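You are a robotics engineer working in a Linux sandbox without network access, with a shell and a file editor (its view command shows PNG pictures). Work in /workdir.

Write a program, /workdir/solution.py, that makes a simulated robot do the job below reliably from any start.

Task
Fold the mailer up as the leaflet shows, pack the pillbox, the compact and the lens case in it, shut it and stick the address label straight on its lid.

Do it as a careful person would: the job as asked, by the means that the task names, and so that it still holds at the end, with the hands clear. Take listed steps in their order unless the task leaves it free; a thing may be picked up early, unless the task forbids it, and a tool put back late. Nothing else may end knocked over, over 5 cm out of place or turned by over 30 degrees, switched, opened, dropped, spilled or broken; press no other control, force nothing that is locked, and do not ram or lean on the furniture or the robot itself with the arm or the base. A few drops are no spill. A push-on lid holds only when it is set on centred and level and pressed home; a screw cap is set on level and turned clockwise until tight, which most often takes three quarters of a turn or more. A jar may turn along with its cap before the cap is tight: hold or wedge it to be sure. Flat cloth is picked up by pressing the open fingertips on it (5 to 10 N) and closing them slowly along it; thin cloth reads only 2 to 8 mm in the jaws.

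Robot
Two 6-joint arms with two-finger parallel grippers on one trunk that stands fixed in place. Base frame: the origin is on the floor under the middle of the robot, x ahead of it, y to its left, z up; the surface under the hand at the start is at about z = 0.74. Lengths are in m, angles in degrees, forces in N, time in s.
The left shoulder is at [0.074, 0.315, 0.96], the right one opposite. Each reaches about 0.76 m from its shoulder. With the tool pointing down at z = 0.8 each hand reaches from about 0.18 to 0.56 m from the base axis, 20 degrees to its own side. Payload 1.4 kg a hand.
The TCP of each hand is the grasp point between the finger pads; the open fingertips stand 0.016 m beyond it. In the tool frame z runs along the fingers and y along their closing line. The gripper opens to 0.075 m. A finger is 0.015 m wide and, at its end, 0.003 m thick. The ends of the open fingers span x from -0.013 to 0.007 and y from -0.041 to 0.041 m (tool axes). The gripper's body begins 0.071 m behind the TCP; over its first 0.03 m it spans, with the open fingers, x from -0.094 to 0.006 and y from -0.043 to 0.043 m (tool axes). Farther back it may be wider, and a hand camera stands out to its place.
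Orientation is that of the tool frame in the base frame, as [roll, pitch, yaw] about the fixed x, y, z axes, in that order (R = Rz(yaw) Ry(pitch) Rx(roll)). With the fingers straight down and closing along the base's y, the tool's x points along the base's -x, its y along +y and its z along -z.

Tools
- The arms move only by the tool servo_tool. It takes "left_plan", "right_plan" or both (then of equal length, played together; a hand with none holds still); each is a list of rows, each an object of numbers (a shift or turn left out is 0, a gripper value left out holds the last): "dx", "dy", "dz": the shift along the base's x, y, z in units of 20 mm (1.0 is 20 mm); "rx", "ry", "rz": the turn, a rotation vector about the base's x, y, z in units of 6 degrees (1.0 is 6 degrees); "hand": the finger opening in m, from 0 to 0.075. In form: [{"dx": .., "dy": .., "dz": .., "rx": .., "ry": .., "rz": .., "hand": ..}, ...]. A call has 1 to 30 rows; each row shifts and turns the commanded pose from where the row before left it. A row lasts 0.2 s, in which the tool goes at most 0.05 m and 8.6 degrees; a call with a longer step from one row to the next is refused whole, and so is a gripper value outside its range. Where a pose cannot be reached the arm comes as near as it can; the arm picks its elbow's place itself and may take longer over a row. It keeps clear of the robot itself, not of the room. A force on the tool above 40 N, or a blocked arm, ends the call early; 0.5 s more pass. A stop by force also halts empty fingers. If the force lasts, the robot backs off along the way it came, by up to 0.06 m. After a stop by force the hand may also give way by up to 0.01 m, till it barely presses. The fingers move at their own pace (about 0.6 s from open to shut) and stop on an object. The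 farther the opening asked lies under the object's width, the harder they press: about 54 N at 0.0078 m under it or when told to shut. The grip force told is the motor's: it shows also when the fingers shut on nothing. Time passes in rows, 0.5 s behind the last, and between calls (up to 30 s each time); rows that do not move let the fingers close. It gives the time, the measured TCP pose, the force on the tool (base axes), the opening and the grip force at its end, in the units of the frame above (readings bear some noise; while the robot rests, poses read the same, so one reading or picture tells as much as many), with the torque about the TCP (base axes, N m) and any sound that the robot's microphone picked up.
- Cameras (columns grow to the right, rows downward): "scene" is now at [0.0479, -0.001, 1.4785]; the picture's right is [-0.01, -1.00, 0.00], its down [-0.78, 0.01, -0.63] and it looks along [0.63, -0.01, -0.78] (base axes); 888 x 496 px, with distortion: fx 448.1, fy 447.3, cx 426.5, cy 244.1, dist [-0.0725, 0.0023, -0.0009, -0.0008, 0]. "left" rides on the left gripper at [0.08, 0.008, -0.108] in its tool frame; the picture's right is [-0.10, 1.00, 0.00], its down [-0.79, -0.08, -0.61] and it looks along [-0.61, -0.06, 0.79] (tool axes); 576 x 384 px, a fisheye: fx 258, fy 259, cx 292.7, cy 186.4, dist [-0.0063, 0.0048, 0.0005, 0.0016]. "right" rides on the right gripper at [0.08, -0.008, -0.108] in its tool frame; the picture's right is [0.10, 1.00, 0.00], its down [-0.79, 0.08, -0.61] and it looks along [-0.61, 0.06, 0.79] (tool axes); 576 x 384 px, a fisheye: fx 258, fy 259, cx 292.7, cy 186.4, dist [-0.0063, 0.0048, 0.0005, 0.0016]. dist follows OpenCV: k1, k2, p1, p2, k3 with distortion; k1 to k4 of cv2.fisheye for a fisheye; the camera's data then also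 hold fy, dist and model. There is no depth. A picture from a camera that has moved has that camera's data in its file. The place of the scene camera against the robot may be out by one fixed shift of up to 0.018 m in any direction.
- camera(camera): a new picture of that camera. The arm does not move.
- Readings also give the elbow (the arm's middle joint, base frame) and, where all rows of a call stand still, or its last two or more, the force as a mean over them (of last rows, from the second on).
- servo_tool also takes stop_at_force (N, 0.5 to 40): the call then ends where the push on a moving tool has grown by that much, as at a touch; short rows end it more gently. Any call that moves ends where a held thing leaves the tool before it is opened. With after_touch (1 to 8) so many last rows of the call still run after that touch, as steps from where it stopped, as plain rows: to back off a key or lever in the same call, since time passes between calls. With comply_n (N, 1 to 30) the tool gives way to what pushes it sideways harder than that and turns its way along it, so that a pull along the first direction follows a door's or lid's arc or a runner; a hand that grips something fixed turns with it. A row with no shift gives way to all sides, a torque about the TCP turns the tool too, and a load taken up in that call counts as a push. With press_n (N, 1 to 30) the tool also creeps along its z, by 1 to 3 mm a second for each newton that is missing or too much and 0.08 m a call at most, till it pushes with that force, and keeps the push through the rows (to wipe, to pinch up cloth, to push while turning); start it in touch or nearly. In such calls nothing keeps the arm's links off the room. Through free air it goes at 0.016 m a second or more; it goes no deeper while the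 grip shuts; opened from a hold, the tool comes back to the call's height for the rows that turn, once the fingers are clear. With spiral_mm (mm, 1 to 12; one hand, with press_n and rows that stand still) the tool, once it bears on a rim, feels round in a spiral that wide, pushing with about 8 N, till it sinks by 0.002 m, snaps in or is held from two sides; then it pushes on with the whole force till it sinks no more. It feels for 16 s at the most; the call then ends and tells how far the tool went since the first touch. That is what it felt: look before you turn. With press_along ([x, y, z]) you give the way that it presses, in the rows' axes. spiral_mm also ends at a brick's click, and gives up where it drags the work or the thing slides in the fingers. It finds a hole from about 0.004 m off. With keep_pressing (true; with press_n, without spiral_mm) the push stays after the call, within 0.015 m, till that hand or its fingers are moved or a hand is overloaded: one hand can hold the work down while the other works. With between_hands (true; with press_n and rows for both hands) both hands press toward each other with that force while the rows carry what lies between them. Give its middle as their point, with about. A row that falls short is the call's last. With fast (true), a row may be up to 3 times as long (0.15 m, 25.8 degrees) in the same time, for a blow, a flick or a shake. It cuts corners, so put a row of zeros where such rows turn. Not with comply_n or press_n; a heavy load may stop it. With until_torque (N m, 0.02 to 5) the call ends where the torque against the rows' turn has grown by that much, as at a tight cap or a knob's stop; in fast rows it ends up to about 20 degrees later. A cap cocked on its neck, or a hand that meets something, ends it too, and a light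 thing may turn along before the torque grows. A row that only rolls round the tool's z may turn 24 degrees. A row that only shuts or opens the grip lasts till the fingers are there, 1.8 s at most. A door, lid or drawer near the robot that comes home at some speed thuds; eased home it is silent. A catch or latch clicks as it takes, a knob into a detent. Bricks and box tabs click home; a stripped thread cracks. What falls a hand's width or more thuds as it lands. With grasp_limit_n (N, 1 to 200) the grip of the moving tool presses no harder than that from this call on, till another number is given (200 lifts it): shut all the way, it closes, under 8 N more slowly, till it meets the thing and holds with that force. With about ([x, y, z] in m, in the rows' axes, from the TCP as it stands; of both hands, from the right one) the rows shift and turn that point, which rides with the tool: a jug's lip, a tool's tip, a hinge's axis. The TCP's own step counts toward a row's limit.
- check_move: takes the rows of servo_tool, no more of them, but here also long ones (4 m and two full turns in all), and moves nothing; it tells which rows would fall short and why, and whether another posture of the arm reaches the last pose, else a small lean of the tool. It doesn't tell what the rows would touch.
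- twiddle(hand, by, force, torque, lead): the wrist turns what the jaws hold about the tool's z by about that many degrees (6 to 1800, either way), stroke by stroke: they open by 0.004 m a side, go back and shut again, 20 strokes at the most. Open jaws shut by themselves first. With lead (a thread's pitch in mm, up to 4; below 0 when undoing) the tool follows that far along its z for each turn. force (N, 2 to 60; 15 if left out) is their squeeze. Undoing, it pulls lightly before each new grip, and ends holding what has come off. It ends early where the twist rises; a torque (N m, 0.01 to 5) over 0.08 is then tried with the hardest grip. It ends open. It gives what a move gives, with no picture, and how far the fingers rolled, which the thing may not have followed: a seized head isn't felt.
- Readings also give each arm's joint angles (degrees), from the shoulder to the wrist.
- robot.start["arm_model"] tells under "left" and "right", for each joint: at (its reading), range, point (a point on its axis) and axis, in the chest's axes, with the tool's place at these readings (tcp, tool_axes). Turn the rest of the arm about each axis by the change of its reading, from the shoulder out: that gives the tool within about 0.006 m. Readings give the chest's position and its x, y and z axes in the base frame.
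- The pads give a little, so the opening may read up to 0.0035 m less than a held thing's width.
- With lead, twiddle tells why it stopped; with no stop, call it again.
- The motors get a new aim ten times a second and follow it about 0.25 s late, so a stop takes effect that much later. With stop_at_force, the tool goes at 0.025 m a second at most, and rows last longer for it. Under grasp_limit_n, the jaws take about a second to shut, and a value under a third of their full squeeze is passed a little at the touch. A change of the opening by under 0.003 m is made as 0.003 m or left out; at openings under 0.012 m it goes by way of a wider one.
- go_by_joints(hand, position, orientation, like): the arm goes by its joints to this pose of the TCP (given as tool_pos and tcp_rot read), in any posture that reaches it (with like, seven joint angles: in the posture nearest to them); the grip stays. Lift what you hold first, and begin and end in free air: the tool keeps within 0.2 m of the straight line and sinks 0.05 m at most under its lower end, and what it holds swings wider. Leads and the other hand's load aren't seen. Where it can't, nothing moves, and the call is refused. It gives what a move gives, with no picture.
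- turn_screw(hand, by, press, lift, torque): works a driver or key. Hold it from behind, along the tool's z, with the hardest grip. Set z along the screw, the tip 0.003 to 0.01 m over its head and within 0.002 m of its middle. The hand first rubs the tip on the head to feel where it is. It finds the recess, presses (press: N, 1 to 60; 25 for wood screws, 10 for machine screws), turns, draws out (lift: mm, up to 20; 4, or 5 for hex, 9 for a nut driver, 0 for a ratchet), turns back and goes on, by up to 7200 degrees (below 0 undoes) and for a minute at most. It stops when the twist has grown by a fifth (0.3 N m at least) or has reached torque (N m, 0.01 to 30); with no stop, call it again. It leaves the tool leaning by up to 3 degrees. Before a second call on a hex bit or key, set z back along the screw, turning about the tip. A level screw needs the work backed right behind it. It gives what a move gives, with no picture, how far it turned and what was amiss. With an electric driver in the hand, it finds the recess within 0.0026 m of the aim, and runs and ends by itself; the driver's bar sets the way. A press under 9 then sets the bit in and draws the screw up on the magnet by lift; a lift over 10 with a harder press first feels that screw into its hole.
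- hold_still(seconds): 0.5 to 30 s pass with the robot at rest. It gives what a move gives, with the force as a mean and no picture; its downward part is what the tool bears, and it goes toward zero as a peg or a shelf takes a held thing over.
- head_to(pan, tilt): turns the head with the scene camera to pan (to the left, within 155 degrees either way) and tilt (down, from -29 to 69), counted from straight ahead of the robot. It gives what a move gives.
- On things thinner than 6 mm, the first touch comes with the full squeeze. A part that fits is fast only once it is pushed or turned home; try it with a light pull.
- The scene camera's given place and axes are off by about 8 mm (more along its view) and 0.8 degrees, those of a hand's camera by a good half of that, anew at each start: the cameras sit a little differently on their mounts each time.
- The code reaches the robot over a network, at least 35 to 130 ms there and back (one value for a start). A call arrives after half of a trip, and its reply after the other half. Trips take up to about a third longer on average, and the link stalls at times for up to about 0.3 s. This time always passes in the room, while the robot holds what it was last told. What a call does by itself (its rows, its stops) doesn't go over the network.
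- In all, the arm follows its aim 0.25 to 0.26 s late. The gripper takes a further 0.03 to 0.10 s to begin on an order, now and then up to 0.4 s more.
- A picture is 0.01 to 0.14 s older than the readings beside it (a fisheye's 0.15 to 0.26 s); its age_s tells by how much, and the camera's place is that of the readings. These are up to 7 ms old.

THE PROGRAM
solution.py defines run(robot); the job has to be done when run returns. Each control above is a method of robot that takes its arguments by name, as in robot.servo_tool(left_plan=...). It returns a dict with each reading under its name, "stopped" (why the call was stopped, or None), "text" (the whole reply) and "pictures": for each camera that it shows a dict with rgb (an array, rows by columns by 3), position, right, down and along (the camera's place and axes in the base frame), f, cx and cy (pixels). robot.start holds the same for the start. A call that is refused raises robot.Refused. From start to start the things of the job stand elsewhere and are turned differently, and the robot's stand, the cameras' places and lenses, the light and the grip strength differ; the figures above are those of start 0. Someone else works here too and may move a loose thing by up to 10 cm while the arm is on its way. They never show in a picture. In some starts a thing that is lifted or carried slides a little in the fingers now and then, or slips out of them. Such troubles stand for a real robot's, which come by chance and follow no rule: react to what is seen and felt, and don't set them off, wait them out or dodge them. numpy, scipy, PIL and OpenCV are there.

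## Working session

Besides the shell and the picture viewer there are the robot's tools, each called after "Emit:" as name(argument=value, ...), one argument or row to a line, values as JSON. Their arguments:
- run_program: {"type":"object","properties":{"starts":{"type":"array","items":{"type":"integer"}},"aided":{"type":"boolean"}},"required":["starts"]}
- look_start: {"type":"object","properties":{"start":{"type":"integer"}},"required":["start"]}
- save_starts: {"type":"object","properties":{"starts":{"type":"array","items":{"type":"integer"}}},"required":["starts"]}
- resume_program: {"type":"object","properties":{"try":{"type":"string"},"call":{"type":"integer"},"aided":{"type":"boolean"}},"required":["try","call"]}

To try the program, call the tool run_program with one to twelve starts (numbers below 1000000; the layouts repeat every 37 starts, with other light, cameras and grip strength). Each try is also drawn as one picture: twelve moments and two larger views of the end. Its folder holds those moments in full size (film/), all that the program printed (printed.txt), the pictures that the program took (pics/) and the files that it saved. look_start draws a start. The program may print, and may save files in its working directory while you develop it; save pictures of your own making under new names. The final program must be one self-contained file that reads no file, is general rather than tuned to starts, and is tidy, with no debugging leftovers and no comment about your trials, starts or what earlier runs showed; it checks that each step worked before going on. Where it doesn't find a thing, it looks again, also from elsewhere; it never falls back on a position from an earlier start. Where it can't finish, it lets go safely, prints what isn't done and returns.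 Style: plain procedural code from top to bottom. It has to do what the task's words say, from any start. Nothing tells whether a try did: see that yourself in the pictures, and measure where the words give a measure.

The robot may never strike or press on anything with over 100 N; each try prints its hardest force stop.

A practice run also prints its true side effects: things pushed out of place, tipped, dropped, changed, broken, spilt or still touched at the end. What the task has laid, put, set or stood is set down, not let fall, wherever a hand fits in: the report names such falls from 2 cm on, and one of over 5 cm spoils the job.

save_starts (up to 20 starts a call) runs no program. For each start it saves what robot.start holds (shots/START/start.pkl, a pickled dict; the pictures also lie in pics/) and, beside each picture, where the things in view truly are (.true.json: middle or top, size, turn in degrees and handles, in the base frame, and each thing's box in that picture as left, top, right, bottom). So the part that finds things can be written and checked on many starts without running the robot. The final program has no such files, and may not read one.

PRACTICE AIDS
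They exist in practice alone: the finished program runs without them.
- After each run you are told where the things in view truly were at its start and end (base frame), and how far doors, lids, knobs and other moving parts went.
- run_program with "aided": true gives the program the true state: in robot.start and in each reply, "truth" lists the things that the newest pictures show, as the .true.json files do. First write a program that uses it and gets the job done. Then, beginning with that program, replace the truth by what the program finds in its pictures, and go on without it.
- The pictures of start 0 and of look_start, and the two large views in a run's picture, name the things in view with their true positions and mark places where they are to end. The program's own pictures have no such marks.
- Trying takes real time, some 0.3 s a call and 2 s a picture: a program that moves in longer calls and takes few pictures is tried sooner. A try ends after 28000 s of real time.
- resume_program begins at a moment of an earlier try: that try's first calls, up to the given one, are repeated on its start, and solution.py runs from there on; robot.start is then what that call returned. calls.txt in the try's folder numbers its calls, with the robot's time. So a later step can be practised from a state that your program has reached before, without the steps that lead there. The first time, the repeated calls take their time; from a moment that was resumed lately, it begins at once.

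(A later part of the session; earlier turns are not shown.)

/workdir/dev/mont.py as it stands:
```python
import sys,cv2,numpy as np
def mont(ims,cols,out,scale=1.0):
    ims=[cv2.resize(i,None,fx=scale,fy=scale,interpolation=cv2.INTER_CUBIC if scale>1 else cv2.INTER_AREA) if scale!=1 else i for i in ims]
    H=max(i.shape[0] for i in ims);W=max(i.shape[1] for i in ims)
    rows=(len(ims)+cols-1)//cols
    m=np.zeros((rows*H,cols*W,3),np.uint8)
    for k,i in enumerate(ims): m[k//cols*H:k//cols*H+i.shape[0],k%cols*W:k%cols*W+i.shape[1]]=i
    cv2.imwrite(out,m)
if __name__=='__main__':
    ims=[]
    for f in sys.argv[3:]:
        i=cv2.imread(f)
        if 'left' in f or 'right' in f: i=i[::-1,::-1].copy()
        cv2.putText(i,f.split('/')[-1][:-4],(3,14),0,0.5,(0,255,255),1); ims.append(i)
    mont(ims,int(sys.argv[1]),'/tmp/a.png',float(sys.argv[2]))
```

Emit:
run_program(
  starts=[1184,1185,1186,1187,1188,1189,1190,1191,1192,1193,1197,1211],
)

```text
start 1184: the program ran to its end; ended at 1271 s after 696 calls; force stops 0; side effects: none; picture: runs/118_start1184/film.png
truly, at the start (base frame, m): mailer middle [0.463, 0.016, 0.741], turned -89.0 degrees; pillbox middle [0.403, 0.433, 0.759], turned 62.0 degrees; mailer inside top [0.467, 0.016, 0.743], turned -89.0 degrees; compact middle [0.474, 0.395, 0.758], turned 62.0 degrees; lens case middle [0.544, 0.357, 0.758], turned 62.0 degrees; address label middle [0.436, -0.342, 0.815], turned -82.0 degrees; mailer right front ear middle [0.378, -0.095, 0.741], turned to -0.0 degrees (shut 90.0, open 0.0); mailer front wall middle [0.376, 0.015, 0.741], turned to 0.0 degrees (shut 90.0, open 0.0); lost property board middle [0.478, 0.392, 0.745], turned 62.0 degrees; mailer left inner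 wall middle [0.461, 0.205, 0.741], turned to 0.0 degrees (shut 90.0, open 0.0); mailer left wall top middle [0.461, 0.171, 0.741], turned to 0.0 degrees (shut 90.0, open 0.0); mailer right outer wall middle [0.465, -0.104, 0.741], turned to -0.0 degrees (shut 90.0, open 0.0); mailer left front ear middle [0.375, 0.124, 0.741], turned to -0.0 degrees (shut 90.0, open 0.0); mailer right wall top middle [0.465, -0.139, 0.741], turned to 0.0 degrees (shut 90.0, open 0.0); mailer left outer wall middle [0.462, 0.136, 0.741], turned to -0.0 degrees (shut 90.0, open 0.0); mailer right inner wall middle [0.466, -0.173, 0.741], turned to 0.0 degrees (shut 90.0, open 0.0)
truly, at the end (base frame, m): lens case middle [0.416, -0.002, 0.751], turned -91.0 degrees; address label middle [0.431, 0.013, 0.805], turned -91.0 degrees; label feeder middle [0.474, -0.336, 0.777], turned -81.0 degrees; lost property board middle [0.478, 0.392, 0.745], turned 62.0 degrees; mailer left wall top middle [0.433, 0.116, 0.805], turned to 86.9 degrees (shut 90.0, open 0.0); mailer left outer wall middle [0.433, 0.119, 0.773], turned to 89.6 degrees (shut 90.0, open 0.0); mailer left inner wall middle [0.433, 0.112, 0.774], turned to 92.5 degrees (shut 90.0, open 0.0); mailer right wall top middle [0.433, -0.054, 0.805], turned to 86.3 degrees (shut 90.0, open 0.0)
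truly, parts that move: mailer right front ear turns from 90 (shut) to 0 (open) degrees: -0 at the start, -73.6 to 168.2 on the way, 89.5 at the end; mailer front wall turns from 90 (shut) to 0 (open) degrees: 0 at the start, -40.6 to 159.7 on the way, 89.4 at the end; mailer left inner wall turns from 90 (shut) to 0 (open) degrees: 0 at the start, 0 to 137.3 on the way, 92.5 at the end; mailer left wall top turns from 90 (shut) to 0 (open) degrees: 0 at the start, -0.3 to 88 on the way, 86.9 at the end; mailer right outer wall turns from 90 (shut) to 0 (open) degrees: -0 at the start, -2.7 to 90.5 on the way, 89.6 at the end; mailer left front ear turns from 90 (shut) to 0 (open) degrees: -0 at the start, -73.6 to 164.6 on the way, 89.5 at the end; mailer right wall top turns from 90 (shut) to 0 (open) degrees: 0 at the start, -0.1 to 89 on the way, 86.3 at the end; mailer left outer wall turns from 90 (shut) to 0 (open) degrees: -0 at the start, -2.8 to 90.5 on the way, 89.6 at the end
The mailer is packed, shut and labelled.

start 1185: the program ran to its end; ended at 1257 s after 664 calls; force stops 0; side effects: none; picture: runs/118_start1185/film.png
truly, at the start (base frame, m): mailer middle [0.467, -0.1, 0.741], turned -35.0 degrees; pillbox middle [0.566, 0.264, 0.759], turned -82.0 degrees; mailer inside top [0.47, -0.097, 0.743], turned -35.0 degrees; compact middle [0.486, 0.253, 0.758], turned -82.0 degrees; lens case middle [0.407, 0.241, 0.758], turned -82.0 degrees; address label middle [0.466, -0.494, 0.815], turned -92.0 degrees; lost property board middle [0.481, 0.252, 0.745], turned -82.0 degrees; label feeder middle [0.504, -0.495, 0.777], turned -92.0 degrees; mailer left lid wing middle [0.484, 0.101, 0.741], turned to 0.0 degrees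 (shut 90.0, open 0.0); mailer left back ear middle [0.426, 0.033, 0.741], turned to 0.0 degrees (shut 90.0, open 0.0); mailer left inner wall middle [0.312, 0.007, 0.741], turned to 0.0 degrees (shut 90.0, open 0.0); mailer left wall top middle [0.34, -0.012, 0.741], turned to 0.0 degrees (shut 90.0, open 0.0); mailer left outer wall middle [0.369, -0.032, 0.741], turned to -0.0 degrees (shut 90.0, open 0.0); mailer lid middle [0.566, 0.043, 0.741], turned to -0.0 degrees (shut 90.0, open 0.0); mailer back wall middle [0.517, -0.028, 0.741], turned to -0.0 degrees (shut 90.0, open 0.0); mailer tuck flap middle [0.613, 0.111, 0.741], turned to -0.0 degrees (shut 90.0, open 0.0)
truly, at the end (base frame, m): lens case middle [0.405, -0.104, 0.751], turned -89.0 degrees; address label middle [0.414, -0.09, 0.804], turned -91.0 degrees; label feeder middle [0.504, -0.495, 0.777], turned -92.0 degrees; mailer right wall top middle [0.417, -0.154, 0.805], turned to 86.6 degrees (shut 90.0, open 0.0); mailer right outer wall middle [0.417, -0.158, 0.773], turned to 89.6 degrees (shut 90.0, open 0.0); mailer right inner wall middle [0.418, -0.151, 0.774], turned to 92.7 degrees (shut 90.0, open 0.0); lost property board middle [0.481, 0.252, 0.745], turned -82.0 degrees; mailer lid middle [0.418, -0.069, 0.802], turned to 91.5 degrees (shut 90.0, open 0.0); mailer front wall middle [0.361, -0.069, 0.773], turned to 89.4 degrees (shut 90.0, open 0.0); mailer tuck flap middle [0.364, -0.069, 0.772], turned to 88.1 degrees (shut 90.0, open 0.0)
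truly, parts that move: mailer left lid wing turns from 90 (shut) to 0 (open) degrees: 0 at the start, -1.1 to 165 on the way, 91.9 at the end; mailer left back ear turns from 90 (shut) to 0 (open) degrees: 0 at the start, -0.2 to 161.4 on the way, 90 at the end; mailer left inner wall turns from 90 (shut) to 0 (open) degrees: 0 at the start, -0.1 to 134.8 on the way, 92.3 at the end; mailer left wall top turns from 90 (shut) to 0 (open) degrees: 0 at the start, -0.1 to 88.2 on the way, 87 at the end; mailer left outer wall turns from 90 (shut) to 0 (open) degrees: -0 at the start, -2.5 to 90.5 on the way, 89.6 at the end; mailer lid turns from 90 (shut) to 0 (open) degrees: -0 at the start, -1.5 to 91.5 on the way, 91.5 at the end; mailer back wall turns from 90 (shut) to 0 (open) degrees: -0 at the start, -0.2 to 114.3 on the way, 90.9 at the end; mailer tuck flap turns from 90 (shut) to 0 (open) degrees: -0 at the start, -0 to 127.5 on the way, 88.1 at the end
The mailer is packed, shut and labelled.

start 1186: the program ran to its end; ended at 1326 s after 722 calls; force stops 1, the hardest at 40 N; side effects: none; picture: runs/118_start1186/film.png
truly, at the start (base frame, m): mailer middle [0.443, 0.011, 0.741], turned -142.0 degrees; pillbox middle [0.622, 0.494, 0.759], turned 12.0 degrees; mailer inside top [0.445, 0.008, 0.743], turned -142.0 degrees; compact middle [0.638, 0.416, 0.758], turned 12.0 degrees; lens case middle [0.654, 0.337, 0.758], turned 12.0 degrees; address label middle [0.476, -0.362, 0.815], turned -75.0 degrees; label feeder middle [0.513, -0.352, 0.777], turned -75.0 degrees; mailer right lid wing middle [0.472, -0.188, 0.741], turned to 0.0 degrees (shut 90.0, open 0.0); mailer right inner wall middle [0.294, -0.106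, 0.741], turned to 0.0 degrees (shut 90.0, open 0.0); mailer right back ear middle [0.41, -0.125, 0.741], turned to 0.0 degrees (shut 90.0, open 0.0); mailer right wall top middle [0.321, -0.084, 0.741], turned to 0.0 degrees (shut 90.0, open 0.0); mailer right outer wall middle [0.349, -0.063, 0.741], turned to -0.0 degrees (shut 90.0, open 0.0); mailer tuck flap middle [0.602, -0.191, 0.741], turned to -0.0 degrees (shut 90.0, open 0.0); mailer lid middle [0.551, -0.126, 0.741], turned to -0.0 degrees (shut 90.0, open 0.0)
truly, at the end (base frame, m): lens case middle [0.414, -0.028, 0.751], turned -93.0 degrees; address label middle [0.437, -0.018, 0.806], turned -91.0 degrees; label feeder middle [0.513, -0.352, 0.777], turned -75.0 degrees; mailer left wall top middle [0.434, 0.089, 0.805], turned to 87.5 degrees (shut 90.0, open 0.0); mailer right wall top middle [0.429, -0.082, 0.805], turned to 85.4 degrees (shut 90.0, open 0.0); mailer left outer wall middle [0.434, 0.092, 0.773], turned to 89.6 degrees (shut 90.0, open 0.0); mailer left inner wall middle [0.434, 0.085, 0.774], turned to 91.8 degrees (shut 90.0, open 0.0); mailer right outer wall middle [0.429, -0.085, 0.773], turned to 89.6 degrees (shut 90.0, open 0.0); mailer right lid wing middle [0.43, -0.073, 0.781], turned to 90.7 degrees (shut 90.0, open 0.0); mailer right inner wall middle [0.429, -0.078, 0.774], turned to 93.9 degrees (shut 90.0, open 0.0)
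truly, parts that move: mailer right lid wing turns from 90 (shut) to 0 (open) degrees: 0 at the start, -0.2 to 163.9 on the way, 90.7 at the end; mailer right inner wall turns from 90 (shut) to 0 (open) degrees: 0 at the start, -0.1 to 131.5 on the way, 93.9 at the end; mailer right back ear turns from 90 (shut) to 0 (open) degrees: 0 at the start, 0 to 160.2 on the way, 89.5 at the end; mailer right wall top turns from 90 (shut) to 0 (open) degrees: 0 at the start, -0.2 to 87.8 on the way, 85.4 at the end; mailer right outer wall turns from 90 (shut) to 0 (open) degrees: -0 at the start, -1.4 to 90.5 on the way, 89.6 at the end; mailer tuck flap turns from 90 (shut) to 0 (open) degrees: -0 at the start, -0 to 134.8 on the way, 90.2 at the end; mailer lid turns from 90 (shut) to 0 (open) degrees: -0 at the start, -1.4 to 91.5 on the way, 89.5 at the end; mailer left front ear turns from 90 (shut) to 0 (open) degrees: -0 at the start, -77.4 to 171.5 on the way, 89.5 at the end
The mailer is packed, shut and labelled.

start 1187: the program ran to its end; ended at 1297 s after 713 calls; force stops 1, the hardest at 40 N; side effects: none; picture: runs/118_start1187/film.png
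truly, at the start (base frame, m): mailer middle [0.438, 0.052, 0.741], turned -97.0 degrees; pillbox middle [0.44, 0.349, 0.759], turned 78.0 degrees; mailer inside top [0.442, 0.051, 0.743], turned -97.0 degrees; compact middle [0.518, 0.333, 0.758], turned 78.0 degrees; lens case middle [0.596, 0.316, 0.758], turned 78.0 degrees; address label middle [0.429, -0.335, 0.815], turned -115.0 degrees; mailer left front ear middle [0.365, 0.171, 0.741], turned to -0.0 degrees (shut 90.0, open 0.0); mailer left inner wall middle [0.46, 0.239, 0.741], turned to 0.0 degrees (shut 90.0, open 0.0); mailer left wall top middle [0.456, 0.205, 0.741], turned to 0.0 degrees (shut 90.0, open 0.0); mailer left outer wall middle [0.452, 0.171, 0.741], turned to -0.0 degrees (shut 90.0, open 0.0); mailer right front ear middle [0.339, -0.047, 0.741], turned to -0.0 degrees (shut 90.0, open 0.0); lost property board middle [0.523, 0.332, 0.745], turned 78.0 degrees; mailer left back ear middle [0.537, 0.151, 0.741], turned to 0.0 degrees (shut 90.0, open 0.0); mailer front wall middle [0.351, 0.062, 0.741], turned to 0.0 degrees (shut 90.0, open 0.0); mailer right outer wall middle [0.424, -0.068, 0.741], turned to -0.0 degrees (shut 90.0, open 0.0); mailer right wall top middle [0.42, -0.102, 0.741], turned to 0.0 degrees (shut 90.0, open 0.0)
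truly, at the end (base frame, m): lens case middle [0.419, -0.005, 0.751], turned -91.0 degrees; address label middle [0.438, 0.013, 0.805], turned -91.0 degrees; label feeder middle [0.463, -0.35, 0.777], turned -115.0 degrees; lost property board middle [0.523, 0.332, 0.745], turned 78.0 degrees; mailer left wall top middle [0.436, 0.109, 0.805], turned to 87.7 degrees (shut 90.0, open 0.0); mailer left outer wall middle [0.436, 0.112, 0.773], turned to 89.6 degrees (shut 90.0, open 0.0); mailer left inner wall middle [0.436, 0.105, 0.774], turned to 91.6 degrees (shut 90.0, open 0.0); mailer right wall top middle [0.432, -0.061, 0.805], turned to 84.2 degrees (shut 90.0, open 0.0); mailer right outer wall middle [0.432, -0.065, 0.773], turned to 89.6 degrees (shut 90.0, open 0.0)
truly, parts that move: mailer left front ear turns from 90 (shut) to 0 (open) degrees: -0 at the start, -76.7 to 168.3 on the way, 89.5 at the end; mailer left inner wall turns from 90 (shut) to 0 (open) degrees: 0 at the start, 0 to 137.8 on the way, 91.6 at the end; mailer left wall top turns from 90 (shut) to 0 (open) degrees: 0 at the start, -0.1 to 88.7 on the way, 87.7 at the end; mailer left outer wall turns from 90 (shut) to 0 (open) degrees: -0 at the start, -2.3 to 90.5 on the way, 89.6 at the end; mailer right front ear turns from 90 (shut) to 0 (open) degrees: -0 at the start, -76.7 to 166 on the way, 89.5 at the end; mailer left back ear turns from 90 (shut) to 0 (open) degrees: 0 at the start, 0 to 160.1 on the way, 89.5 at the end; mailer front wall turns from 90 (shut) to 0 (open) degrees: 0 at the start, -40.7 to 160.6 on the way, 89.4 at the end; mailer right outer wall turns from 90 (shut) to 0 (open) degrees: -0 at the start, -2.2 to 90.5 on the way, 89.6 at the end
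The mailer is packed, shut and labelled.

start 1188: the program ran to its end; ended at 1284 s after 692 calls; force stops 0; side effects: none; picture: runs/118_start1188/film.png
truly, at the start (base frame, m): mailer middle [0.459, -0.221, 0.741], turned -63.0 degrees; pillbox middle [0.509, 0.158, 0.759], turned 139.0 degrees; mailer inside top [0.463, -0.219, 0.743], turned -63.0 degrees; compact middle [0.561, 0.219, 0.758], turned 139.0 degrees; lens case middle [0.614, 0.279, 0.758], turned 139.0 degrees; address label middle [0.47, -0.498, 0.815], turned -108.0 degrees; label feeder middle [0.506, -0.51, 0.777], turned -108.0 degrees; mailer right front ear middle [0.433, -0.358, 0.741], turned to -0.0 degrees (shut 90.0, open 0.0); mailer right inner wall middle [0.547, -0.389, 0.741], turned to 0.0 degrees (shut 90.0, open 0.0); mailer front wall middle [0.382, -0.261, 0.741], turned to 0.0 degrees (shut 90.0, open 0.0); mailer right wall top middle [0.531, -0.358, 0.741], turned to 0.0 degrees (shut 90.0, open 0.0); mailer right outer wall middle [0.515, -0.327, 0.741], turned to -0.0 degrees (shut 90.0, open 0.0); lost property board middle [0.565, 0.222, 0.745], turned 139.0 degrees
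truly, at the end (base frame, m): mailer middle [0.428, -0.068, 0.741], turned -90.0 degrees; lens case middle [0.414, -0.106, 0.751], turned 92.0 degrees; address label middle [0.426, -0.086, 0.805], turned -90.0 degrees; label feeder middle [0.506, -0.51, 0.777], turned -108.0 degrees; mailer right wall top middle [0.428, -0.153, 0.805], turned to 88.5 degrees (shut 90.0, open 0.0); mailer right front ear middle [0.396, -0.153, 0.772], turned to 89.5 degrees (shut 90.0, open 0.0); mailer right outer wall middle [0.428, -0.156, 0.773], turned to 89.6 degrees (shut 90.0, open 0.0); mailer right inner wall middle [0.428, -0.149, 0.774], turned to 90.8 degrees (shut 90.0, open 0.0); mailer right lid wing middle [0.429, -0.143, 0.78], turned to 94.6 degrees (shut 90.0, open 0.0); mailer lid middle [0.428, -0.068, 0.803], turned to 90.8 degrees (shut 90.0, open 0.0); mailer front wall middle [0.371, -0.068, 0.773], turned to 89.4 degrees (shut 90.0, open 0.0); mailer tuck flap middle [0.374, -0.068, 0.773], turned to 88.8 degrees (shut 90.0, open 0.0)
truly, parts that move: mailer right front ear turns from 90 (shut) to 0 (open) degrees: -0 at the start, -75.4 to 171.3 on the way, 89.5 at the end; mailer right inner wall turns from 90 (shut) to 0 (open) degrees: 0 at the start, -0.1 to 130.1 on the way, 90.8 at the end; mailer front wall turns from 90 (shut) to 0 (open) degrees: 0 at the start, -42.5 to 160.2 on the way, 89.4 at the end; mailer right wall top turns from 90 (shut) to 0 (open) degrees: 0 at the start, -0.1 to 91.3 on the way, 88.5 at the end; mailer right outer wall turns from 90 (shut) to 0 (open) degrees: -0 at the start, -2.4 to 90.4 on the way, 89.6 at the end; mailer left front ear turns from 90 (shut) to 0 (open) degrees: -0 at the start, -75.4 to 164.5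 on the way, 89.5 at the end; mailer left outer wall turns from 90 (shut) to 0 (open) degrees: -0 at the start, -2.4 to 90.5 on the way, 89.6 at the end; mailer right back ear turns from 90 (shut) to 0 (open) degrees: 0 at the start, 0 to 159.6 on the way, 89.5 at the end
The mailer is packed, shut and labelled.

start 1189: the program ran to its end; ended at 1292 s after 694 calls; force stops 0; side effects: none; picture: runs/118_start1189/film.png
truly, at the start (base frame, m): mailer middle [0.413, -0.009, 0.741], turned -66.0 degrees; pillbox middle [0.539, 0.242, 0.759], turned -146.0 degrees; mailer inside top [0.417, -0.008, 0.743], turned -66.0 degrees; compact middle [0.494, 0.308, 0.758], turned -146.0 degrees; lens case middle [0.45, 0.375, 0.758], turned -146.0 degrees; address label middle [0.376, -0.458, 0.815], turned -82.0 degrees; label feeder middle [0.414, -0.452, 0.777], turned -82.0 degrees; mailer right front ear middle [0.378, -0.145, 0.741], turned to -0.0 degrees (shut 90.0, open 0.0); mailer right inner wall middle [0.489, -0.183, 0.741], turned to 0.0 degrees (shut 90.0, open 0.0); mailer right wall top middle [0.475, -0.151, 0.741], turned to 0.0 degrees (shut 90.0, open 0.0); lost property board middle [0.492, 0.312, 0.745], turned -146.0 degrees; mailer right outer wall middle [0.461, -0.119, 0.741], turned to -0.0 degrees (shut 90.0, open 0.0); mailer left inner wall middle [0.338, 0.164, 0.741], turned to 0.0 degrees (shut 90.0, open 0.0)
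truly, at the end (base frame, m): mailer middle [0.426, -0.084, 0.741], turned -88.0 degrees; lens case middle [0.412, -0.112, 0.751], turned 93.0 degrees; address label middle [0.425, -0.1, 0.805], turned -89.0 degrees; label feeder middle [0.414, -0.452, 0.777], turned -82.0 degrees; mailer right wall top middle [0.429, -0.169, 0.805], turned to 86.8 degrees (shut 90.0, open 0.0); mailer right outer wall middle [0.429, -0.172, 0.773], turned to 89.6 degrees (shut 90.0, open 0.0); mailer right inner wall middle [0.429, -0.165, 0.774], turned to 92.5 degrees (shut 90.0, open 0.0); mailer right lid wing middle [0.43, -0.158, 0.78], turned to 95.2 degrees (shut 90.0, open 0.0); lost property board middle [0.492, 0.312, 0.745], turned -146.0 degrees; mailer lid middle [0.427, -0.084, 0.803], turned to 90.7 degrees (shut 90.0, open 0.0); mailer front wall middle [0.37, -0.085, 0.773], turned to 89.4 degrees (shut 90.0, open 0.0); mailer tuck flap middle [0.373, -0.085, 0.773], turned to 89.0 degrees (shut 90.0, open 0.0)
truly, parts that move: mailer right front ear turns from 90 (shut) to 0 (open) degrees: -0 at the start, -75.3 to 168.4 on the way, 89.5 at the end; mailer right inner wall turns from 90 (shut) to 0 (open) degrees: 0 at the start, 0 to 133.2 on the way, 92.5 at the end; mailer right wall top turns from 90 (shut) to 0 (open) degrees: 0 at the start, -0.1 to 88.9 on the way, 86.8 at the end; mailer right outer wall turns from 90 (shut) to 0 (open) degrees: -0 at the start, -2 to 90.5 on the way, 89.6 at the end; mailer left inner wall turns from 90 (shut) to 0 (open) degrees: 0 at the start, 0 to 137.3 on the way, 93.3 at the end; mailer left wall top turns from 90 (shut) to 0 (open) degrees: 0 at the start, -0.2 to 88 on the way, 86 at the end; mailer left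 outer wall turns from 90 (shut) to 0 (open) degrees: -0 at the start, -1.8 to 90.5 on the way, 89.6 at the end; mailer left front ear turns from 90 (shut) to 0 (open) degrees: -0 at the start, -75.3 to 166.6 on the way, 89.5 at the end
The mailer is packed, shut and labelled.

start 1190: the program ran to its end; ended at 1296 s after 697 calls; force stops 1, the hardest at 40 N; side effects: lp lenses was dropped, not set down; lens case was let fall 5 cm into its place; picture: runs/118_start1190/film.png
truly, at the start (base frame, m): mailer middle [0.439, 0.063, 0.741], turned -96.0 degrees; pillbox middle [0.456, 0.541, 0.759], turned -14.0 degrees; mailer inside top [0.443, 0.063, 0.743], turned -96.0 degrees; compact middle [0.438, 0.464, 0.758], turned -14.0 degrees; lens case middle [0.419, 0.386, 0.758], turned -14.0 degrees; address label middle [0.539, -0.284, 0.815], turned -123.0 degrees; label feeder middle [0.571, -0.305, 0.777], turned -123.0 degrees; mailer right inner wall middle [0.419, -0.125, 0.741], turned to 0.0 degrees (shut 90.0, open 0.0); lost property board middle [0.436, 0.459, 0.745], turned -14.0 degrees; mailer right wall top middle [0.423, -0.091, 0.741], turned to 0.0 degrees (shut 90.0, open 0.0); mailer right front ear middle [0.341, -0.037, 0.741], turned to -0.0 degrees (shut 90.0, open 0.0); mailer right outer wall middle [0.426, -0.056, 0.741], turned to -0.0 degrees (shut 90.0, open 0.0); mailer right back ear middle [0.514, -0.056, 0.741], turned to 0.0 degrees (shut 90.0, open 0.0)
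truly, at the end (base frame, m): mailer middle [0.411, 0.081, 0.741], turned -89.0 degrees; lens case middle [0.375, 0.144, 0.774], turned -178.0 degrees; address label middle [0.417, 0.066, 0.81], turned -89.0 degrees; lost property board middle [0.436, 0.459, 0.745], turned -14.0 degrees; mailer left wall top middle [0.41, 0.167, 0.805], turned to 87.0 degrees (shut 90.0, open 0.0); mailer left lid wing middle [0.409, 0.159, 0.785], turned to 89.0 degrees (shut 90.0, open 0.0); mailer left outer wall middle [0.41, 0.17, 0.773], turned to 89.6 degrees (shut 90.0, open 0.0); mailer left inner wall middle [0.41, 0.163, 0.774], turned to 92.3 degrees (shut 90.0, open 0.0); label feeder middle [0.571, -0.305, 0.777], turned -123.0 degrees; mailer lid middle [0.412, 0.081, 0.808], turned to 85.7 degrees (shut 90.0, open 0.0); mailer tuck flap middle [0.357, 0.081, 0.784], turned to 93.5 degrees (shut 90.0, open 0.0); mailer front wall middle [0.354, 0.081, 0.773], turned to 89.4 degrees (shut 90.0, open 0.0)
truly, parts that move: mailer right inner wall turns from 90 (shut) to 0 (open) degrees: 0 at the start, -0.1 to 123.9 on the way, 92.5 at the end; mailer right wall top turns from 90 (shut) to 0 (open) degrees: 0 at the start, 0 to 89.2 on the way, 86.8 at the end; mailer right front ear turns from 90 (shut) to 0 (open) degrees: -0 at the start, -35.7 to 171.2 on the way, 89.5 at the end; mailer right outer wall turns from 90 (shut) to 0 (open) degrees: -0 at the start, -2.7 to 90.5 on the way, 89.6 at the end; mailer right back ear turns from 90 (shut) to 0 (open) degrees: 0 at the start, -0.1 to 150.6 on the way, 89.5 at the end; mailer left inner wall turns from 90 (shut) to 0 (open) degrees: 0 at the start, 0 to 131.4 on the way, 92.3 at the end; mailer left front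 ear turns from 90 (shut) to 0 (open) degrees: -0 at the start, -35.7 to 165.9 on the way, 89.5 at the end; mailer left wall top turns from 90 (shut) to 0 (open) degrees: 0 at the start, -0.1 to 88.1 on the way, 87 at the end
The mailer is packed, shut and labelled.

start 1191: the program ran to its end; ended at 1299 s after 699 calls; force stops 0; side effects: none; picture: runs/118_start1191/film.png
truly, at the start (base frame, m): mailer middle [0.45, -0.112, 0.741], turned -117.0 degrees; pillbox middle [0.629, 0.223, 0.759], turned -167.0 degrees; mailer inside top [0.454, -0.114, 0.743], turned -117.0 degrees; compact middle [0.611, 0.301, 0.758], turned -167.0 degrees; lens case middle [0.593, 0.379, 0.758], turned -167.0 degrees; address label middle [0.465, -0.418, 0.815], turned -115.0 degrees; mailer right inner wall middle [0.363, -0.28, 0.741], turned to 0.0 degrees (shut 90.0, open 0.0); label feeder middle [0.499, -0.434, 0.777], turned -115.0 degrees; mailer right wall top middle [0.379, -0.249, 0.741], turned to 0.0 degrees (shut 90.0, open 0.0); mailer right outer wall middle [0.395, -0.219, 0.741], turned to -0.0 degrees (shut 90.0, open 0.0); mailer right front ear middle [0.323, -0.17, 0.741], turned to -0.0 degrees (shut 90.0, open 0.0); mailer right back ear middle [0.477, -0.249, 0.741], turned to 0.0 degrees (shut 90.0, open 0.0); mailer right lid wing middle [0.559, -0.281, 0.741], turned to 0.0 degrees (shut 90.0, open 0.0); lost property board middle [0.61, 0.306, 0.745], turned -167.0 degrees
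truly, at the end (base frame, m): lens case middle [0.409, -0.034, 0.751], turned 88.0 degrees; address label middle [0.427, -0.021, 0.808], turned -92.0 degrees; label feeder middle [0.499, -0.434, 0.777], turned -115.0 degrees; mailer left wall top middle [0.429, 0.081, 0.805], turned to 86.3 degrees (shut 90.0, open 0.0); mailer right wall top middle [0.424, -0.09, 0.805], turned to 86.1 degrees (shut 90.0, open 0.0); mailer left outer wall middle [0.429, 0.084, 0.773], turned to 89.6 degrees (shut 90.0, open 0.0); mailer left inner wall middle [0.428, 0.077, 0.774], turned to 93.0 degrees (shut 90.0, open 0.0); lost property board middle [0.61, 0.306, 0.745], turned -167.0 degrees; mailer right outer wall middle [0.424, -0.093, 0.773], turned to 89.6 degrees (shut 90.0, open 0.0); mailer right lid wing middle [0.424, -0.082, 0.783], turned to 89.8 degrees (shut 90.0, open 0.0); mailer right inner wall middle [0.424, -0.086, 0.774], turned to 93.2 degrees (shut 90.0, open 0.0)
truly, parts that move: mailer right inner wall turns from 90 (shut) to 0 (open) degrees: 0 at the start, -0.2 to 131.6 on the way, 93.2 at the end; mailer right wall top turns from 90 (shut) to 0 (open) degrees: 0 at the start, -0.1 to 88.2 on the way, 86.1 at the end; mailer right outer wall turns from 90 (shut) to 0 (open) degrees: -0 at the start, -2.2 to 90.4 on the way, 89.6 at the end; mailer right front ear turns from 90 (shut) to 0 (open) degrees: -0 at the start, -75.5 to 165.9 on the way, 89.5 at the end; mailer right back ear turns from 90 (shut) to 0 (open) degrees: 0 at the start, -0.1 to 161.4 on the way, 89.5 at the end; mailer right lid wing turns from 90 (shut) to 0 (open) degrees: 0 at the start, -1.2 to 161.3 on the way, 89.8 at the end; mailer left front ear turns from 90 (shut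) to 0 (open) degrees: -0 at the start, -75.5 to 165.7 on the way, 89.5 at the end; mailer front wall turns from 90 (shut) to 0 (open) degrees: 0 at the start, -39.6 to 160.3 on the way, 89.4 at the end
The mailer is packed, shut and labelled.

start 1192: the program ran to its end; ended at 1230 s after 666 calls; force stops 0; side effects: none; picture: runs/118_start1192/film.png
truly, at the start (base frame, m): mailer middle [0.451, 0.025, 0.741], turned -104.0 degrees; pillbox middle [0.613, 0.478, 0.759], turned 16.0 degrees; mailer inside top [0.455, 0.024, 0.743], turned -104.0 degrees; compact middle [0.635, 0.401, 0.758], turned 16.0 degrees; lens case middle [0.657, 0.324, 0.758], turned 16.0 degrees; address label middle [0.535, -0.304, 0.815], turned -102.0 degrees; mailer right front ear middle [0.34, -0.061, 0.741], turned to -0.0 degrees (shut 90.0, open 0.0); mailer front wall middle [0.366, 0.046, 0.741], turned to 0.0 degrees (shut 90.0, open 0.0); mailer right outer wall middle [0.421, -0.092, 0.741], turned to -0.0 degrees (shut 90.0, open 0.0); mailer right wall top middle [0.413, -0.125, 0.741], turned to 0.0 degrees (shut 90.0, open 0.0); mailer right inner wall middle [0.404, -0.159, 0.741], turned to 0.0 degrees (shut 90.0, open 0.0); mailer left front ear middle [0.394, 0.153, 0.741], turned to -0.0 degrees (shut 90.0, open 0.0); mailer right back ear middle [0.508, -0.103, 0.741], turned to 0.0 degrees (shut 90.0, open 0.0); mailer back wall middle [0.536, 0.003, 0.741], turned to -0.0 degrees (shut 90.0, open 0.0); mailer left outer wall middle [0.48, 0.141, 0.741], turned to -0.0 degrees (shut 90.0, open 0.0); mailer left wall top middle [0.489, 0.175, 0.741], turned to 0.0 degrees (shut 90.0, open 0.0)
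truly, at the end (base frame, m): lens case middle [0.396, 0.024, 0.751], turned -93.0 degrees; address label middle [0.411, 0.025, 0.805], turned -91.0 degrees; mailer left wall top middle [0.416, 0.134, 0.805], turned to 87.0 degrees (shut 90.0, open 0.0); label feeder middle [0.572, -0.312, 0.777], turned -102.0 degrees; mailer left outer wall middle [0.416, 0.137, 0.773], turned to 89.6 degrees (shut 90.0, open 0.0); mailer left inner wall middle [0.415, 0.13, 0.774], turned to 92.3 degrees (shut 90.0, open 0.0); mailer right wall top middle [0.41, -0.037, 0.805], turned to 88.9 degrees (shut 90.0, open 0.0); mailer lid middle [0.414, 0.049, 0.803], turned to 90.1 degrees (shut 90.0, open 0.0); mailer tuck flap middle [0.359, 0.05, 0.774], turned to 89.5 degrees (shut 90.0, open 0.0); mailer front wall middle [0.356, 0.05, 0.773], turned to 89.4 degrees (shut 90.0, open 0.0)
truly, parts that move: mailer right front ear turns from 90 (shut) to 0 (open) degrees: -0 at the start, -70.7 to 167.9 on the way, 89.5 at the end; mailer front wall turns from 90 (shut) to 0 (open) degrees: 0 at the start, -40.1 to 158.9 on the way, 89.4 at the end; mailer right outer wall turns from 90 (shut) to 0 (open) degrees: -0 at the start, -2.3 to 90.4 on the way, 89.6 at the end; mailer right wall top turns from 90 (shut) to 0 (open) degrees: 0 at the start, -0.1 to 90.8 on the way, 88.9 at the end; mailer right inner wall turns from 90 (shut) to 0 (open) degrees: 0 at the start, 0 to 125.8 on the way, 90.5 at the end; mailer left front ear turns from 90 (shut) to 0 (open) degrees: -0 at the start, -70.7 to 167.2 on the way, 89.5 at the end; mailer right back ear turns from 90 (shut) to 0 (open) degrees: 0 at the start, 0 to 161.1 on the way, 89.5 at the end; mailer back wall turns from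 90 (shut) to 0 (open) degrees: -0 at the start, -0.1 to 137.2 on the way, 90.9 at the end
The mailer is packed, shut and labelled.

start 1193: the program ran to its end; ended at 1239 s after 672 calls; force stops 0; side effects: none; picture: runs/118_start1193/film.png
truly, at the start (base frame, m): mailer middle [0.4, -0.105, 0.741], turned -96.0 degrees; pillbox middle [0.618, 0.364, 0.759], turned -34.0 degrees; mailer inside top [0.404, -0.106, 0.743], turned -96.0 degrees; compact middle [0.574, 0.298, 0.758], turned -34.0 degrees; lens case middle [0.529, 0.231, 0.758], turned -34.0 degrees; address label middle [0.395, -0.475, 0.815], turned -82.0 degrees; mailer front wall middle [0.313, -0.096, 0.741], turned to 0.0 degrees (shut 90.0, open 0.0); mailer right front ear middle [0.302, -0.205, 0.741], turned to -0.0 degrees (shut 90.0, open 0.0); mailer right outer wall middle [0.387, -0.225, 0.741], turned to -0.0 degrees (shut 90.0, open 0.0); mailer right wall top middle [0.383, -0.259, 0.741], turned to 0.0 degrees (shut 90.0, open 0.0); mailer left front ear middle [0.325, 0.013, 0.741], turned to -0.0 degrees (shut 90.0, open 0.0); mailer right inner wall middle [0.379, -0.293, 0.741], turned to 0.0 degrees (shut 90.0, open 0.0); mailer back wall middle [0.487, -0.115, 0.741], turned to -0.0 degrees (shut 90.0, open 0.0); mailer left outer wall middle [0.413, 0.014, 0.741], turned to -0.0 degrees (shut 90.0, open 0.0); mailer right back ear middle [0.474, -0.224, 0.741], turned to 0.0 degrees (shut 90.0, open 0.0); mailer left wall top middle [0.416, 0.049, 0.741], turned to 0.0 degrees (shut 90.0, open 0.0)
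truly, at the end (base frame, m): mailer middle [0.433, -0.079, 0.741], turned -89.0 degrees; lens case middle [0.419, -0.111, 0.751], turned -88.0 degrees; address label middle [0.432, -0.095, 0.808], turned -91.0 degrees; label feeder middle [0.432, -0.47, 0.777], turned -82.0 degrees; mailer right wall top middle [0.434, -0.165, 0.805], turned to 87.0 degrees (shut 90.0, open 0.0); mailer right front ear middle [0.402, -0.165, 0.772], turned to 89.5 degrees (shut 90.0, open 0.0); mailer right outer wall middle [0.434, -0.168, 0.773], turned to 89.6 degrees (shut 90.0, open 0.0); mailer right lid wing middle [0.433, -0.154, 0.783], turned to 94.9 degrees (shut 90.0, open 0.0); mailer right inner wall middle [0.434, -0.161, 0.774], turned to 92.3 degrees (shut 90.0, open 0.0); mailer right back ear middle [0.465, -0.164, 0.771], turned to 89.5 degrees (shut 90.0, open 0.0); mailer lid middle [0.433, -0.079, 0.806], turned to 87.3 degrees (shut 90.0, open 0.0); mailer tuck flap middle [0.379, -0.08, 0.78], turned to 92.3 degrees (shut 90.0, open 0.0); mailer front wall middle [0.376, -0.08, 0.773], turned to 89.4 degrees (shut 90.0, open 0.0); lost property board middle [0.571, 0.294, 0.745], turned -34.0 degrees
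truly, parts that move: mailer front wall turns from 90 (shut) to 0 (open) degrees: 0 at the start, -39 to 160.4 on the way, 89.4 at the end; mailer right front ear turns from 90 (shut) to 0 (open) degrees: -0 at the start, -76 to 168 on the way, 89.5 at the end; mailer right outer wall turns from 90 (shut) to 0 (open) degrees: -0 at the start, -2 to 90.4 on the way, 89.6 at the end; mailer right wall top turns from 90 (shut) to 0 (open) degrees: 0 at the start, -0.4 to 89.5 on the way, 87 at the end; mailer left front ear turns from 90 (shut) to 0 (open) degrees: -0 at the start, -76 to 166 on the way, 89.7 at the end; mailer right inner wall turns from 90 (shut) to 0 (open) degrees: 0 at the start, -0.1 to 130.7 on the way, 92.3 at the end; mailer back wall turns from 90 (shut) to 0 (open) degrees: -0 at the start, -0 to 137.3 on the way, 90.9 at the end; mailer left outer wall turns from 90 (shut) to 0 (open) degrees: -0 at the start, -1.9 to 90.5 on the way, 89.6 at the end
The mailer is packed, shut and labelled.

start 1197: the program ran to its end; ended at 1206 s after 665 calls; force stops 0; side effects: none; picture: runs/118_start1197/film.png
truly, at the start (base frame, m): mailer middle [0.473, 0.079, 0.741], turned -87.0 degrees; pillbox middle [0.57, 0.447, 0.759], turned -88.0 degrees; mailer inside top [0.477, 0.079, 0.743], turned -87.0 degrees; compact middle [0.49, 0.444, 0.758], turned -88.0 degrees; lens case middle [0.41, 0.44, 0.758], turned -88.0 degrees; address label middle [0.503, -0.288, 0.815], turned -89.0 degrees; label feeder middle [0.541, -0.287, 0.777], turned -89.0 degrees; mailer right inner wall middle [0.483, -0.11, 0.741], turned to 0.0 degrees (shut 90.0, open 0.0); lost property board middle [0.485, 0.444, 0.745], turned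 -88.0 degrees; mailer right wall top middle [0.482, -0.075, 0.741], turned to 0.0 degrees (shut 90.0, open 0.0); mailer right front ear middle [0.393, -0.035, 0.741], turned to -0.0 degrees (shut 90.0, open 0.0); mailer right outer wall middle [0.48, -0.041, 0.741], turned to -0.0 degrees (shut 90.0, open 0.0); mailer left inner wall middle [0.463, 0.268, 0.741], turned to 0.0 degrees (shut 90.0, open 0.0)
truly, at the end (base frame, m): lens case middle [0.406, 0.035, 0.751], turned 91.0 degrees; address label middle [0.423, 0.048, 0.807], turned -89.0 degrees; lost property board middle [0.485, 0.444, 0.745], turned -88.0 degrees; mailer left wall top middle [0.42, 0.148, 0.805], turned to 86.9 degrees (shut 90.0, open 0.0); label feeder middle [0.541, -0.287, 0.777], turned -89.0 degrees; mailer left outer wall middle [0.42, 0.151, 0.773], turned to 89.6 degrees (shut 90.0, open 0.0); mailer left inner wall middle [0.42, 0.144, 0.774], turned to 92.4 degrees (shut 90.0, open 0.0); mailer lid middle [0.422, 0.063, 0.805], turned to 88.7 degrees (shut 90.0, open 0.0); mailer tuck flap middle [0.368, 0.061, 0.777], turned to 90.9 degrees (shut 90.0, open 0.0); mailer front wall middle [0.365, 0.061, 0.773], turned to 89.4 degrees (shut 90.0, open 0.0)
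truly, parts that move: mailer right inner wall turns from 90 (shut) to 0 (open) degrees: 0 at the start, -0.2 to 133.9 on the way, 93 at the end; mailer right wall top turns from 90 (shut) to 0 (open) degrees: 0 at the start, -0.1 to 88.9 on the way, 86.4 at the end; mailer right front ear turns from 90 (shut) to 0 (open) degrees: -0 at the start, -75.1 to 170.5 on the way, 89.5 at the end; mailer right outer wall turns from 90 (shut) to 0 (open) degrees: -0 at the start, -2.1 to 90.4 on the way, 89.6 at the end; mailer left inner wall turns from 90 (shut) to 0 (open) degrees: 0 at the start, 0 to 138.9 on the way, 92.4 at the end; mailer left front ear turns from 90 (shut) to 0 (open) degrees: -0 at the start, -75.1 to 168.3 on the way, 89.5 at the end; mailer left wall top turns from 90 (shut) to 0 (open) degrees: 0 at the start, -0.7 to 88 on the way, 86.9 at the end; mailer left outer wall turns from 90 (shut) to 0 (open) degrees: -0 at the start, -2.1 to 90.5 on the way, 89.6 at the end
The mailer is packed, shut and labelled.

start 1211: the program ran to its end; ended at 1269 s after 694 calls; force stops 0; side effects: none; picture: runs/118_start1211/film.png
truly, at the start (base frame, m): mailer middle [0.439, 0.108, 0.741], turned -76.0 degrees; pillbox middle [0.543, 0.363, 0.759], turned 81.0 degrees; mailer inside top [0.443, 0.109, 0.743], turned -76.0 degrees; compact middle [0.622, 0.35, 0.758], turned 81.0 degrees; lens case middle [0.701, 0.337, 0.758], turned 81.0 degrees; address label middle [0.558, -0.338, 0.815], turned -119.0 degrees; mailer right front ear middle [0.381, -0.019, 0.741], turned to -0.0 degrees (shut 90.0, open 0.0); mailer front wall middle [0.354, 0.088, 0.741], turned to -0.0 degrees (shut 90.0, open 0.0); mailer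 right outer wall middle [0.467, -0.008, 0.741], turned to -0.0 degrees (shut 90.0, open 0.0); mailer right wall top middle [0.475, -0.042, 0.741], turned to 0.0 degrees (shut 90.0, open 0.0); mailer right inner wall middle [0.484, -0.075, 0.741], turned to 0.0 degrees (shut 90.0, open 0.0); mailer left front ear middle [0.329, 0.195, 0.741], turned to -0.0 degrees (shut 90.0, open 0.0); mailer right back ear middle [0.549, 0.022, 0.741], turned to 0.0 degrees (shut 90.0, open 0.0); mailer left outer wall middle [0.411, 0.225, 0.741], turned to -0.0 degrees (shut 90.0, open 0.0); mailer back wall middle [0.525, 0.129, 0.741], turned to -0.0 degrees (shut 90.0, open 0.0); mailer left wall top middle [0.402, 0.259, 0.741], turned to 0.0 degrees (shut 90.0, open 0.0)
truly, at the end (base frame, m): mailer middle [0.413, 0.017, 0.741], turned -90.0 degrees; pillbox middle [0.452, 0.012, 0.752], turned -90.0 degrees; lens case middle [0.4, -0.013, 0.751], turned -91.0 degrees; address label middle [0.411, -0.002, 0.804], turned -90.0 degrees; label feeder middle [0.591, -0.357, 0.777], turned -119.0 degrees; mailer left wall top middle [0.414, 0.102, 0.805], turned to 86.8 degrees (shut 90.0, open 0.0); mailer right wall top middle [0.412, -0.068, 0.805], turned to 86.7 degrees (shut 90.0, open 0.0); mailer left outer wall middle [0.414, 0.105, 0.773], turned to 89.6 degrees (shut 90.0, open 0.0); mailer right outer wall middle [0.412, -0.072, 0.773], turned to 89.6 degrees (shut 90.0, open 0.0); mailer left inner wall middle [0.413, 0.098, 0.774], turned to 92.5 degrees (shut 90.0, open 0.0); mailer left lid wing middle [0.415, 0.092, 0.779], turned to 94.1 degrees (shut 90.0, open 0.0); mailer right inner wall middle [0.412, -0.064, 0.774], turned to 92.7 degrees (shut 90.0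, open 0.0); mailer right lid wing middle [0.414, -0.06, 0.779], turned to 90.4 degrees (shut 90.0, open 0.0)
truly, parts that move: mailer right front ear turns from 90 (shut) to 0 (open) degrees: -0 at the start, -75 to 169.3 on the way, 89.5 at the end; mailer front wall turns from 90 (shut) to 0 (open) degrees: -0 at the start, -39.3 to 160.1 on the way, 89.4 at the end; mailer right outer wall turns from 90 (shut) to 0 (open) degrees: -0 at the start, -1.7 to 90.4 on the way, 89.6 at the end; mailer right wall top turns from 90 (shut) to 0 (open) degrees: 0 at the start, 0 to 88.8 on the way, 86.7 at the end; mailer right inner wall turns from 90 (shut) to 0 (open) degrees: 0 at the start, -0.1 to 131.4 on the way, 92.7 at the end; mailer left front ear turns from 90 (shut) to 0 (open) degrees: -0 at the start, -75 to 166.7 on the way, 89.5 at the end; mailer right back ear turns from 90 (shut) to 0 (open) degrees: 0 at the start, -0.1 to 161.1 on the way, 89.5 at the end; mailer left outer wall turns from 90 (shut) to 0 (open) degrees: -0 at the start, -1.8 to 90.5 on the way, 89.6 at the end
The mailer is packed, shut and labelled.
```

```bash
cd /workdir; cat dev/ends.py | head -40; python3 dev/ends.py 118; grep -n "" runs/118_start1190/calls.txt | sed -n '480,560p' | cut -c1-200
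```

```text
# python3 dev/ends.py RUNPREFIX : last scene picture of each try, cropped round the mailer
import sys,glob,cv2,os
sys.path.append('/workdir/dev')
from mont import mont
ims=[]
for p in sys.argv[1:]:
  for d in sorted(glob.glob('/workdir/runs/%s*'%p)):
    f=sorted(glob.glob(d+'/pics/*scene.png'),key=lambda f:int(os.path.basename(f).split('_')[0]))[-1]
    i=cv2.imread(f)[200:380,340:580].copy()
    i=cv2.resize(i,None,fx=2,fy=2,interpolation=cv2.INTER_CUBIC)
    cv2.putText(i,os.path.basename(d),(3,16),0,0.6,(0,255,255),1);ims.append(i)
mont(ims,min(4,len(ims)),'/tmp/a.png',1.0)
480:480 917.8 s servo_tool
481:481 918.9 s servo_tool
482:482 919.9 s servo_tool
483:483 920.9 s servo_tool
484:484 922.4 s servo_tool
485:485 923.4 s servo_tool
486:486 924.6 s servo_tool
487:487 926.2 s servo_tool
488:488 930.9 s servo_tool
489:489 933.7 s servo_tool
490:490 935.9 s servo_tool
491:491 936.0 s camera
492:492 937.1 s camera
493:493 938.1 s servo_tool
494:494 938.2 s camera
495:495 939.3 s camera
496:496 939.7 s camera
497:497 943.7 s servo_tool
498:498 944.7 s servo_tool
499:499 944.8 s camera
500:500 946.5 s servo_tool
501:501 947.5 s servo_tool
502:502 948.5 s servo_tool
503:503 950.0 s servo_tool
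504:504 952.6 s servo_tool
505:505 954.2 s servo_tool
506:506 956.5 s servo_tool
507:507 956.6 s camera
508:508 961.5 s servo_tool
509:509 962.5 s servo_tool
510:510 964.5 s servo_tool
511:511 965.8 s servo_tool
512:512 967.2 s servo_tool
513:513 968.0 s servo_tool
514:514 969.4 s servo_tool
515:515 970.3 s go_by_joints
516:516 971.5 s servo_tool
517:517 972.7 s servo_tool
518:518 974.2 s servo_tool
519:519 975.0 s servo_tool
520:520 977.2 s servo_tool
521:521 978.1 s go_by_joints
522:522 982.9 s servo_tool
523:523 983.0 s camera
524:524 984.9 s servo_tool
525:525 985.1 s camera
526:526 986.1 s camera
527:527 990.5 s servo_tool
528:528 991.6 s servo_tool
529:529 992.6 s servo_tool
530:530 993.6 s servo_tool
531:531 994.6 s servo_tool
532:532 996.7 s servo_tool
533:533 997.7 s servo_tool
534:534 998.7 s servo_tool
535:535 1000.3 s servo_tool
536:536 1001.8 s servo_tool
537:537 1003.2 s servo_tool
538:538 1003.4 s camera
539:539 1009.1 s servo_tool
540:540 1010.1 s servo_tool
541:541 1011.1 s servo_tool
542:542 1012.4 s servo_tool
543:543 1013.4 s servo_tool
544:544 1014.8 s servo_tool
545:545 1016.2 s servo_tool
546:546 1017.6 s servo_tool
547:547 1018.9 s servo_tool
548:548 1020.1 s servo_tool
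549:549 1021.3 s servo_tool
550:550 1022.5 s servo_tool
551:551 1023.7 s servo_tool
552:552 1024.8 s servo_tool
553:553 1027.0 s servo_tool
554:554 1030.2 s servo_tool
555:555 1031.7 s servo_tool
556:556 1033.5 s servo_tool
557:557 1035.9 s servo_tool
558:558 1040.4 s servo_tool
559:559 1040.5 s camera
560:560 1046.5 s servo_tool
```

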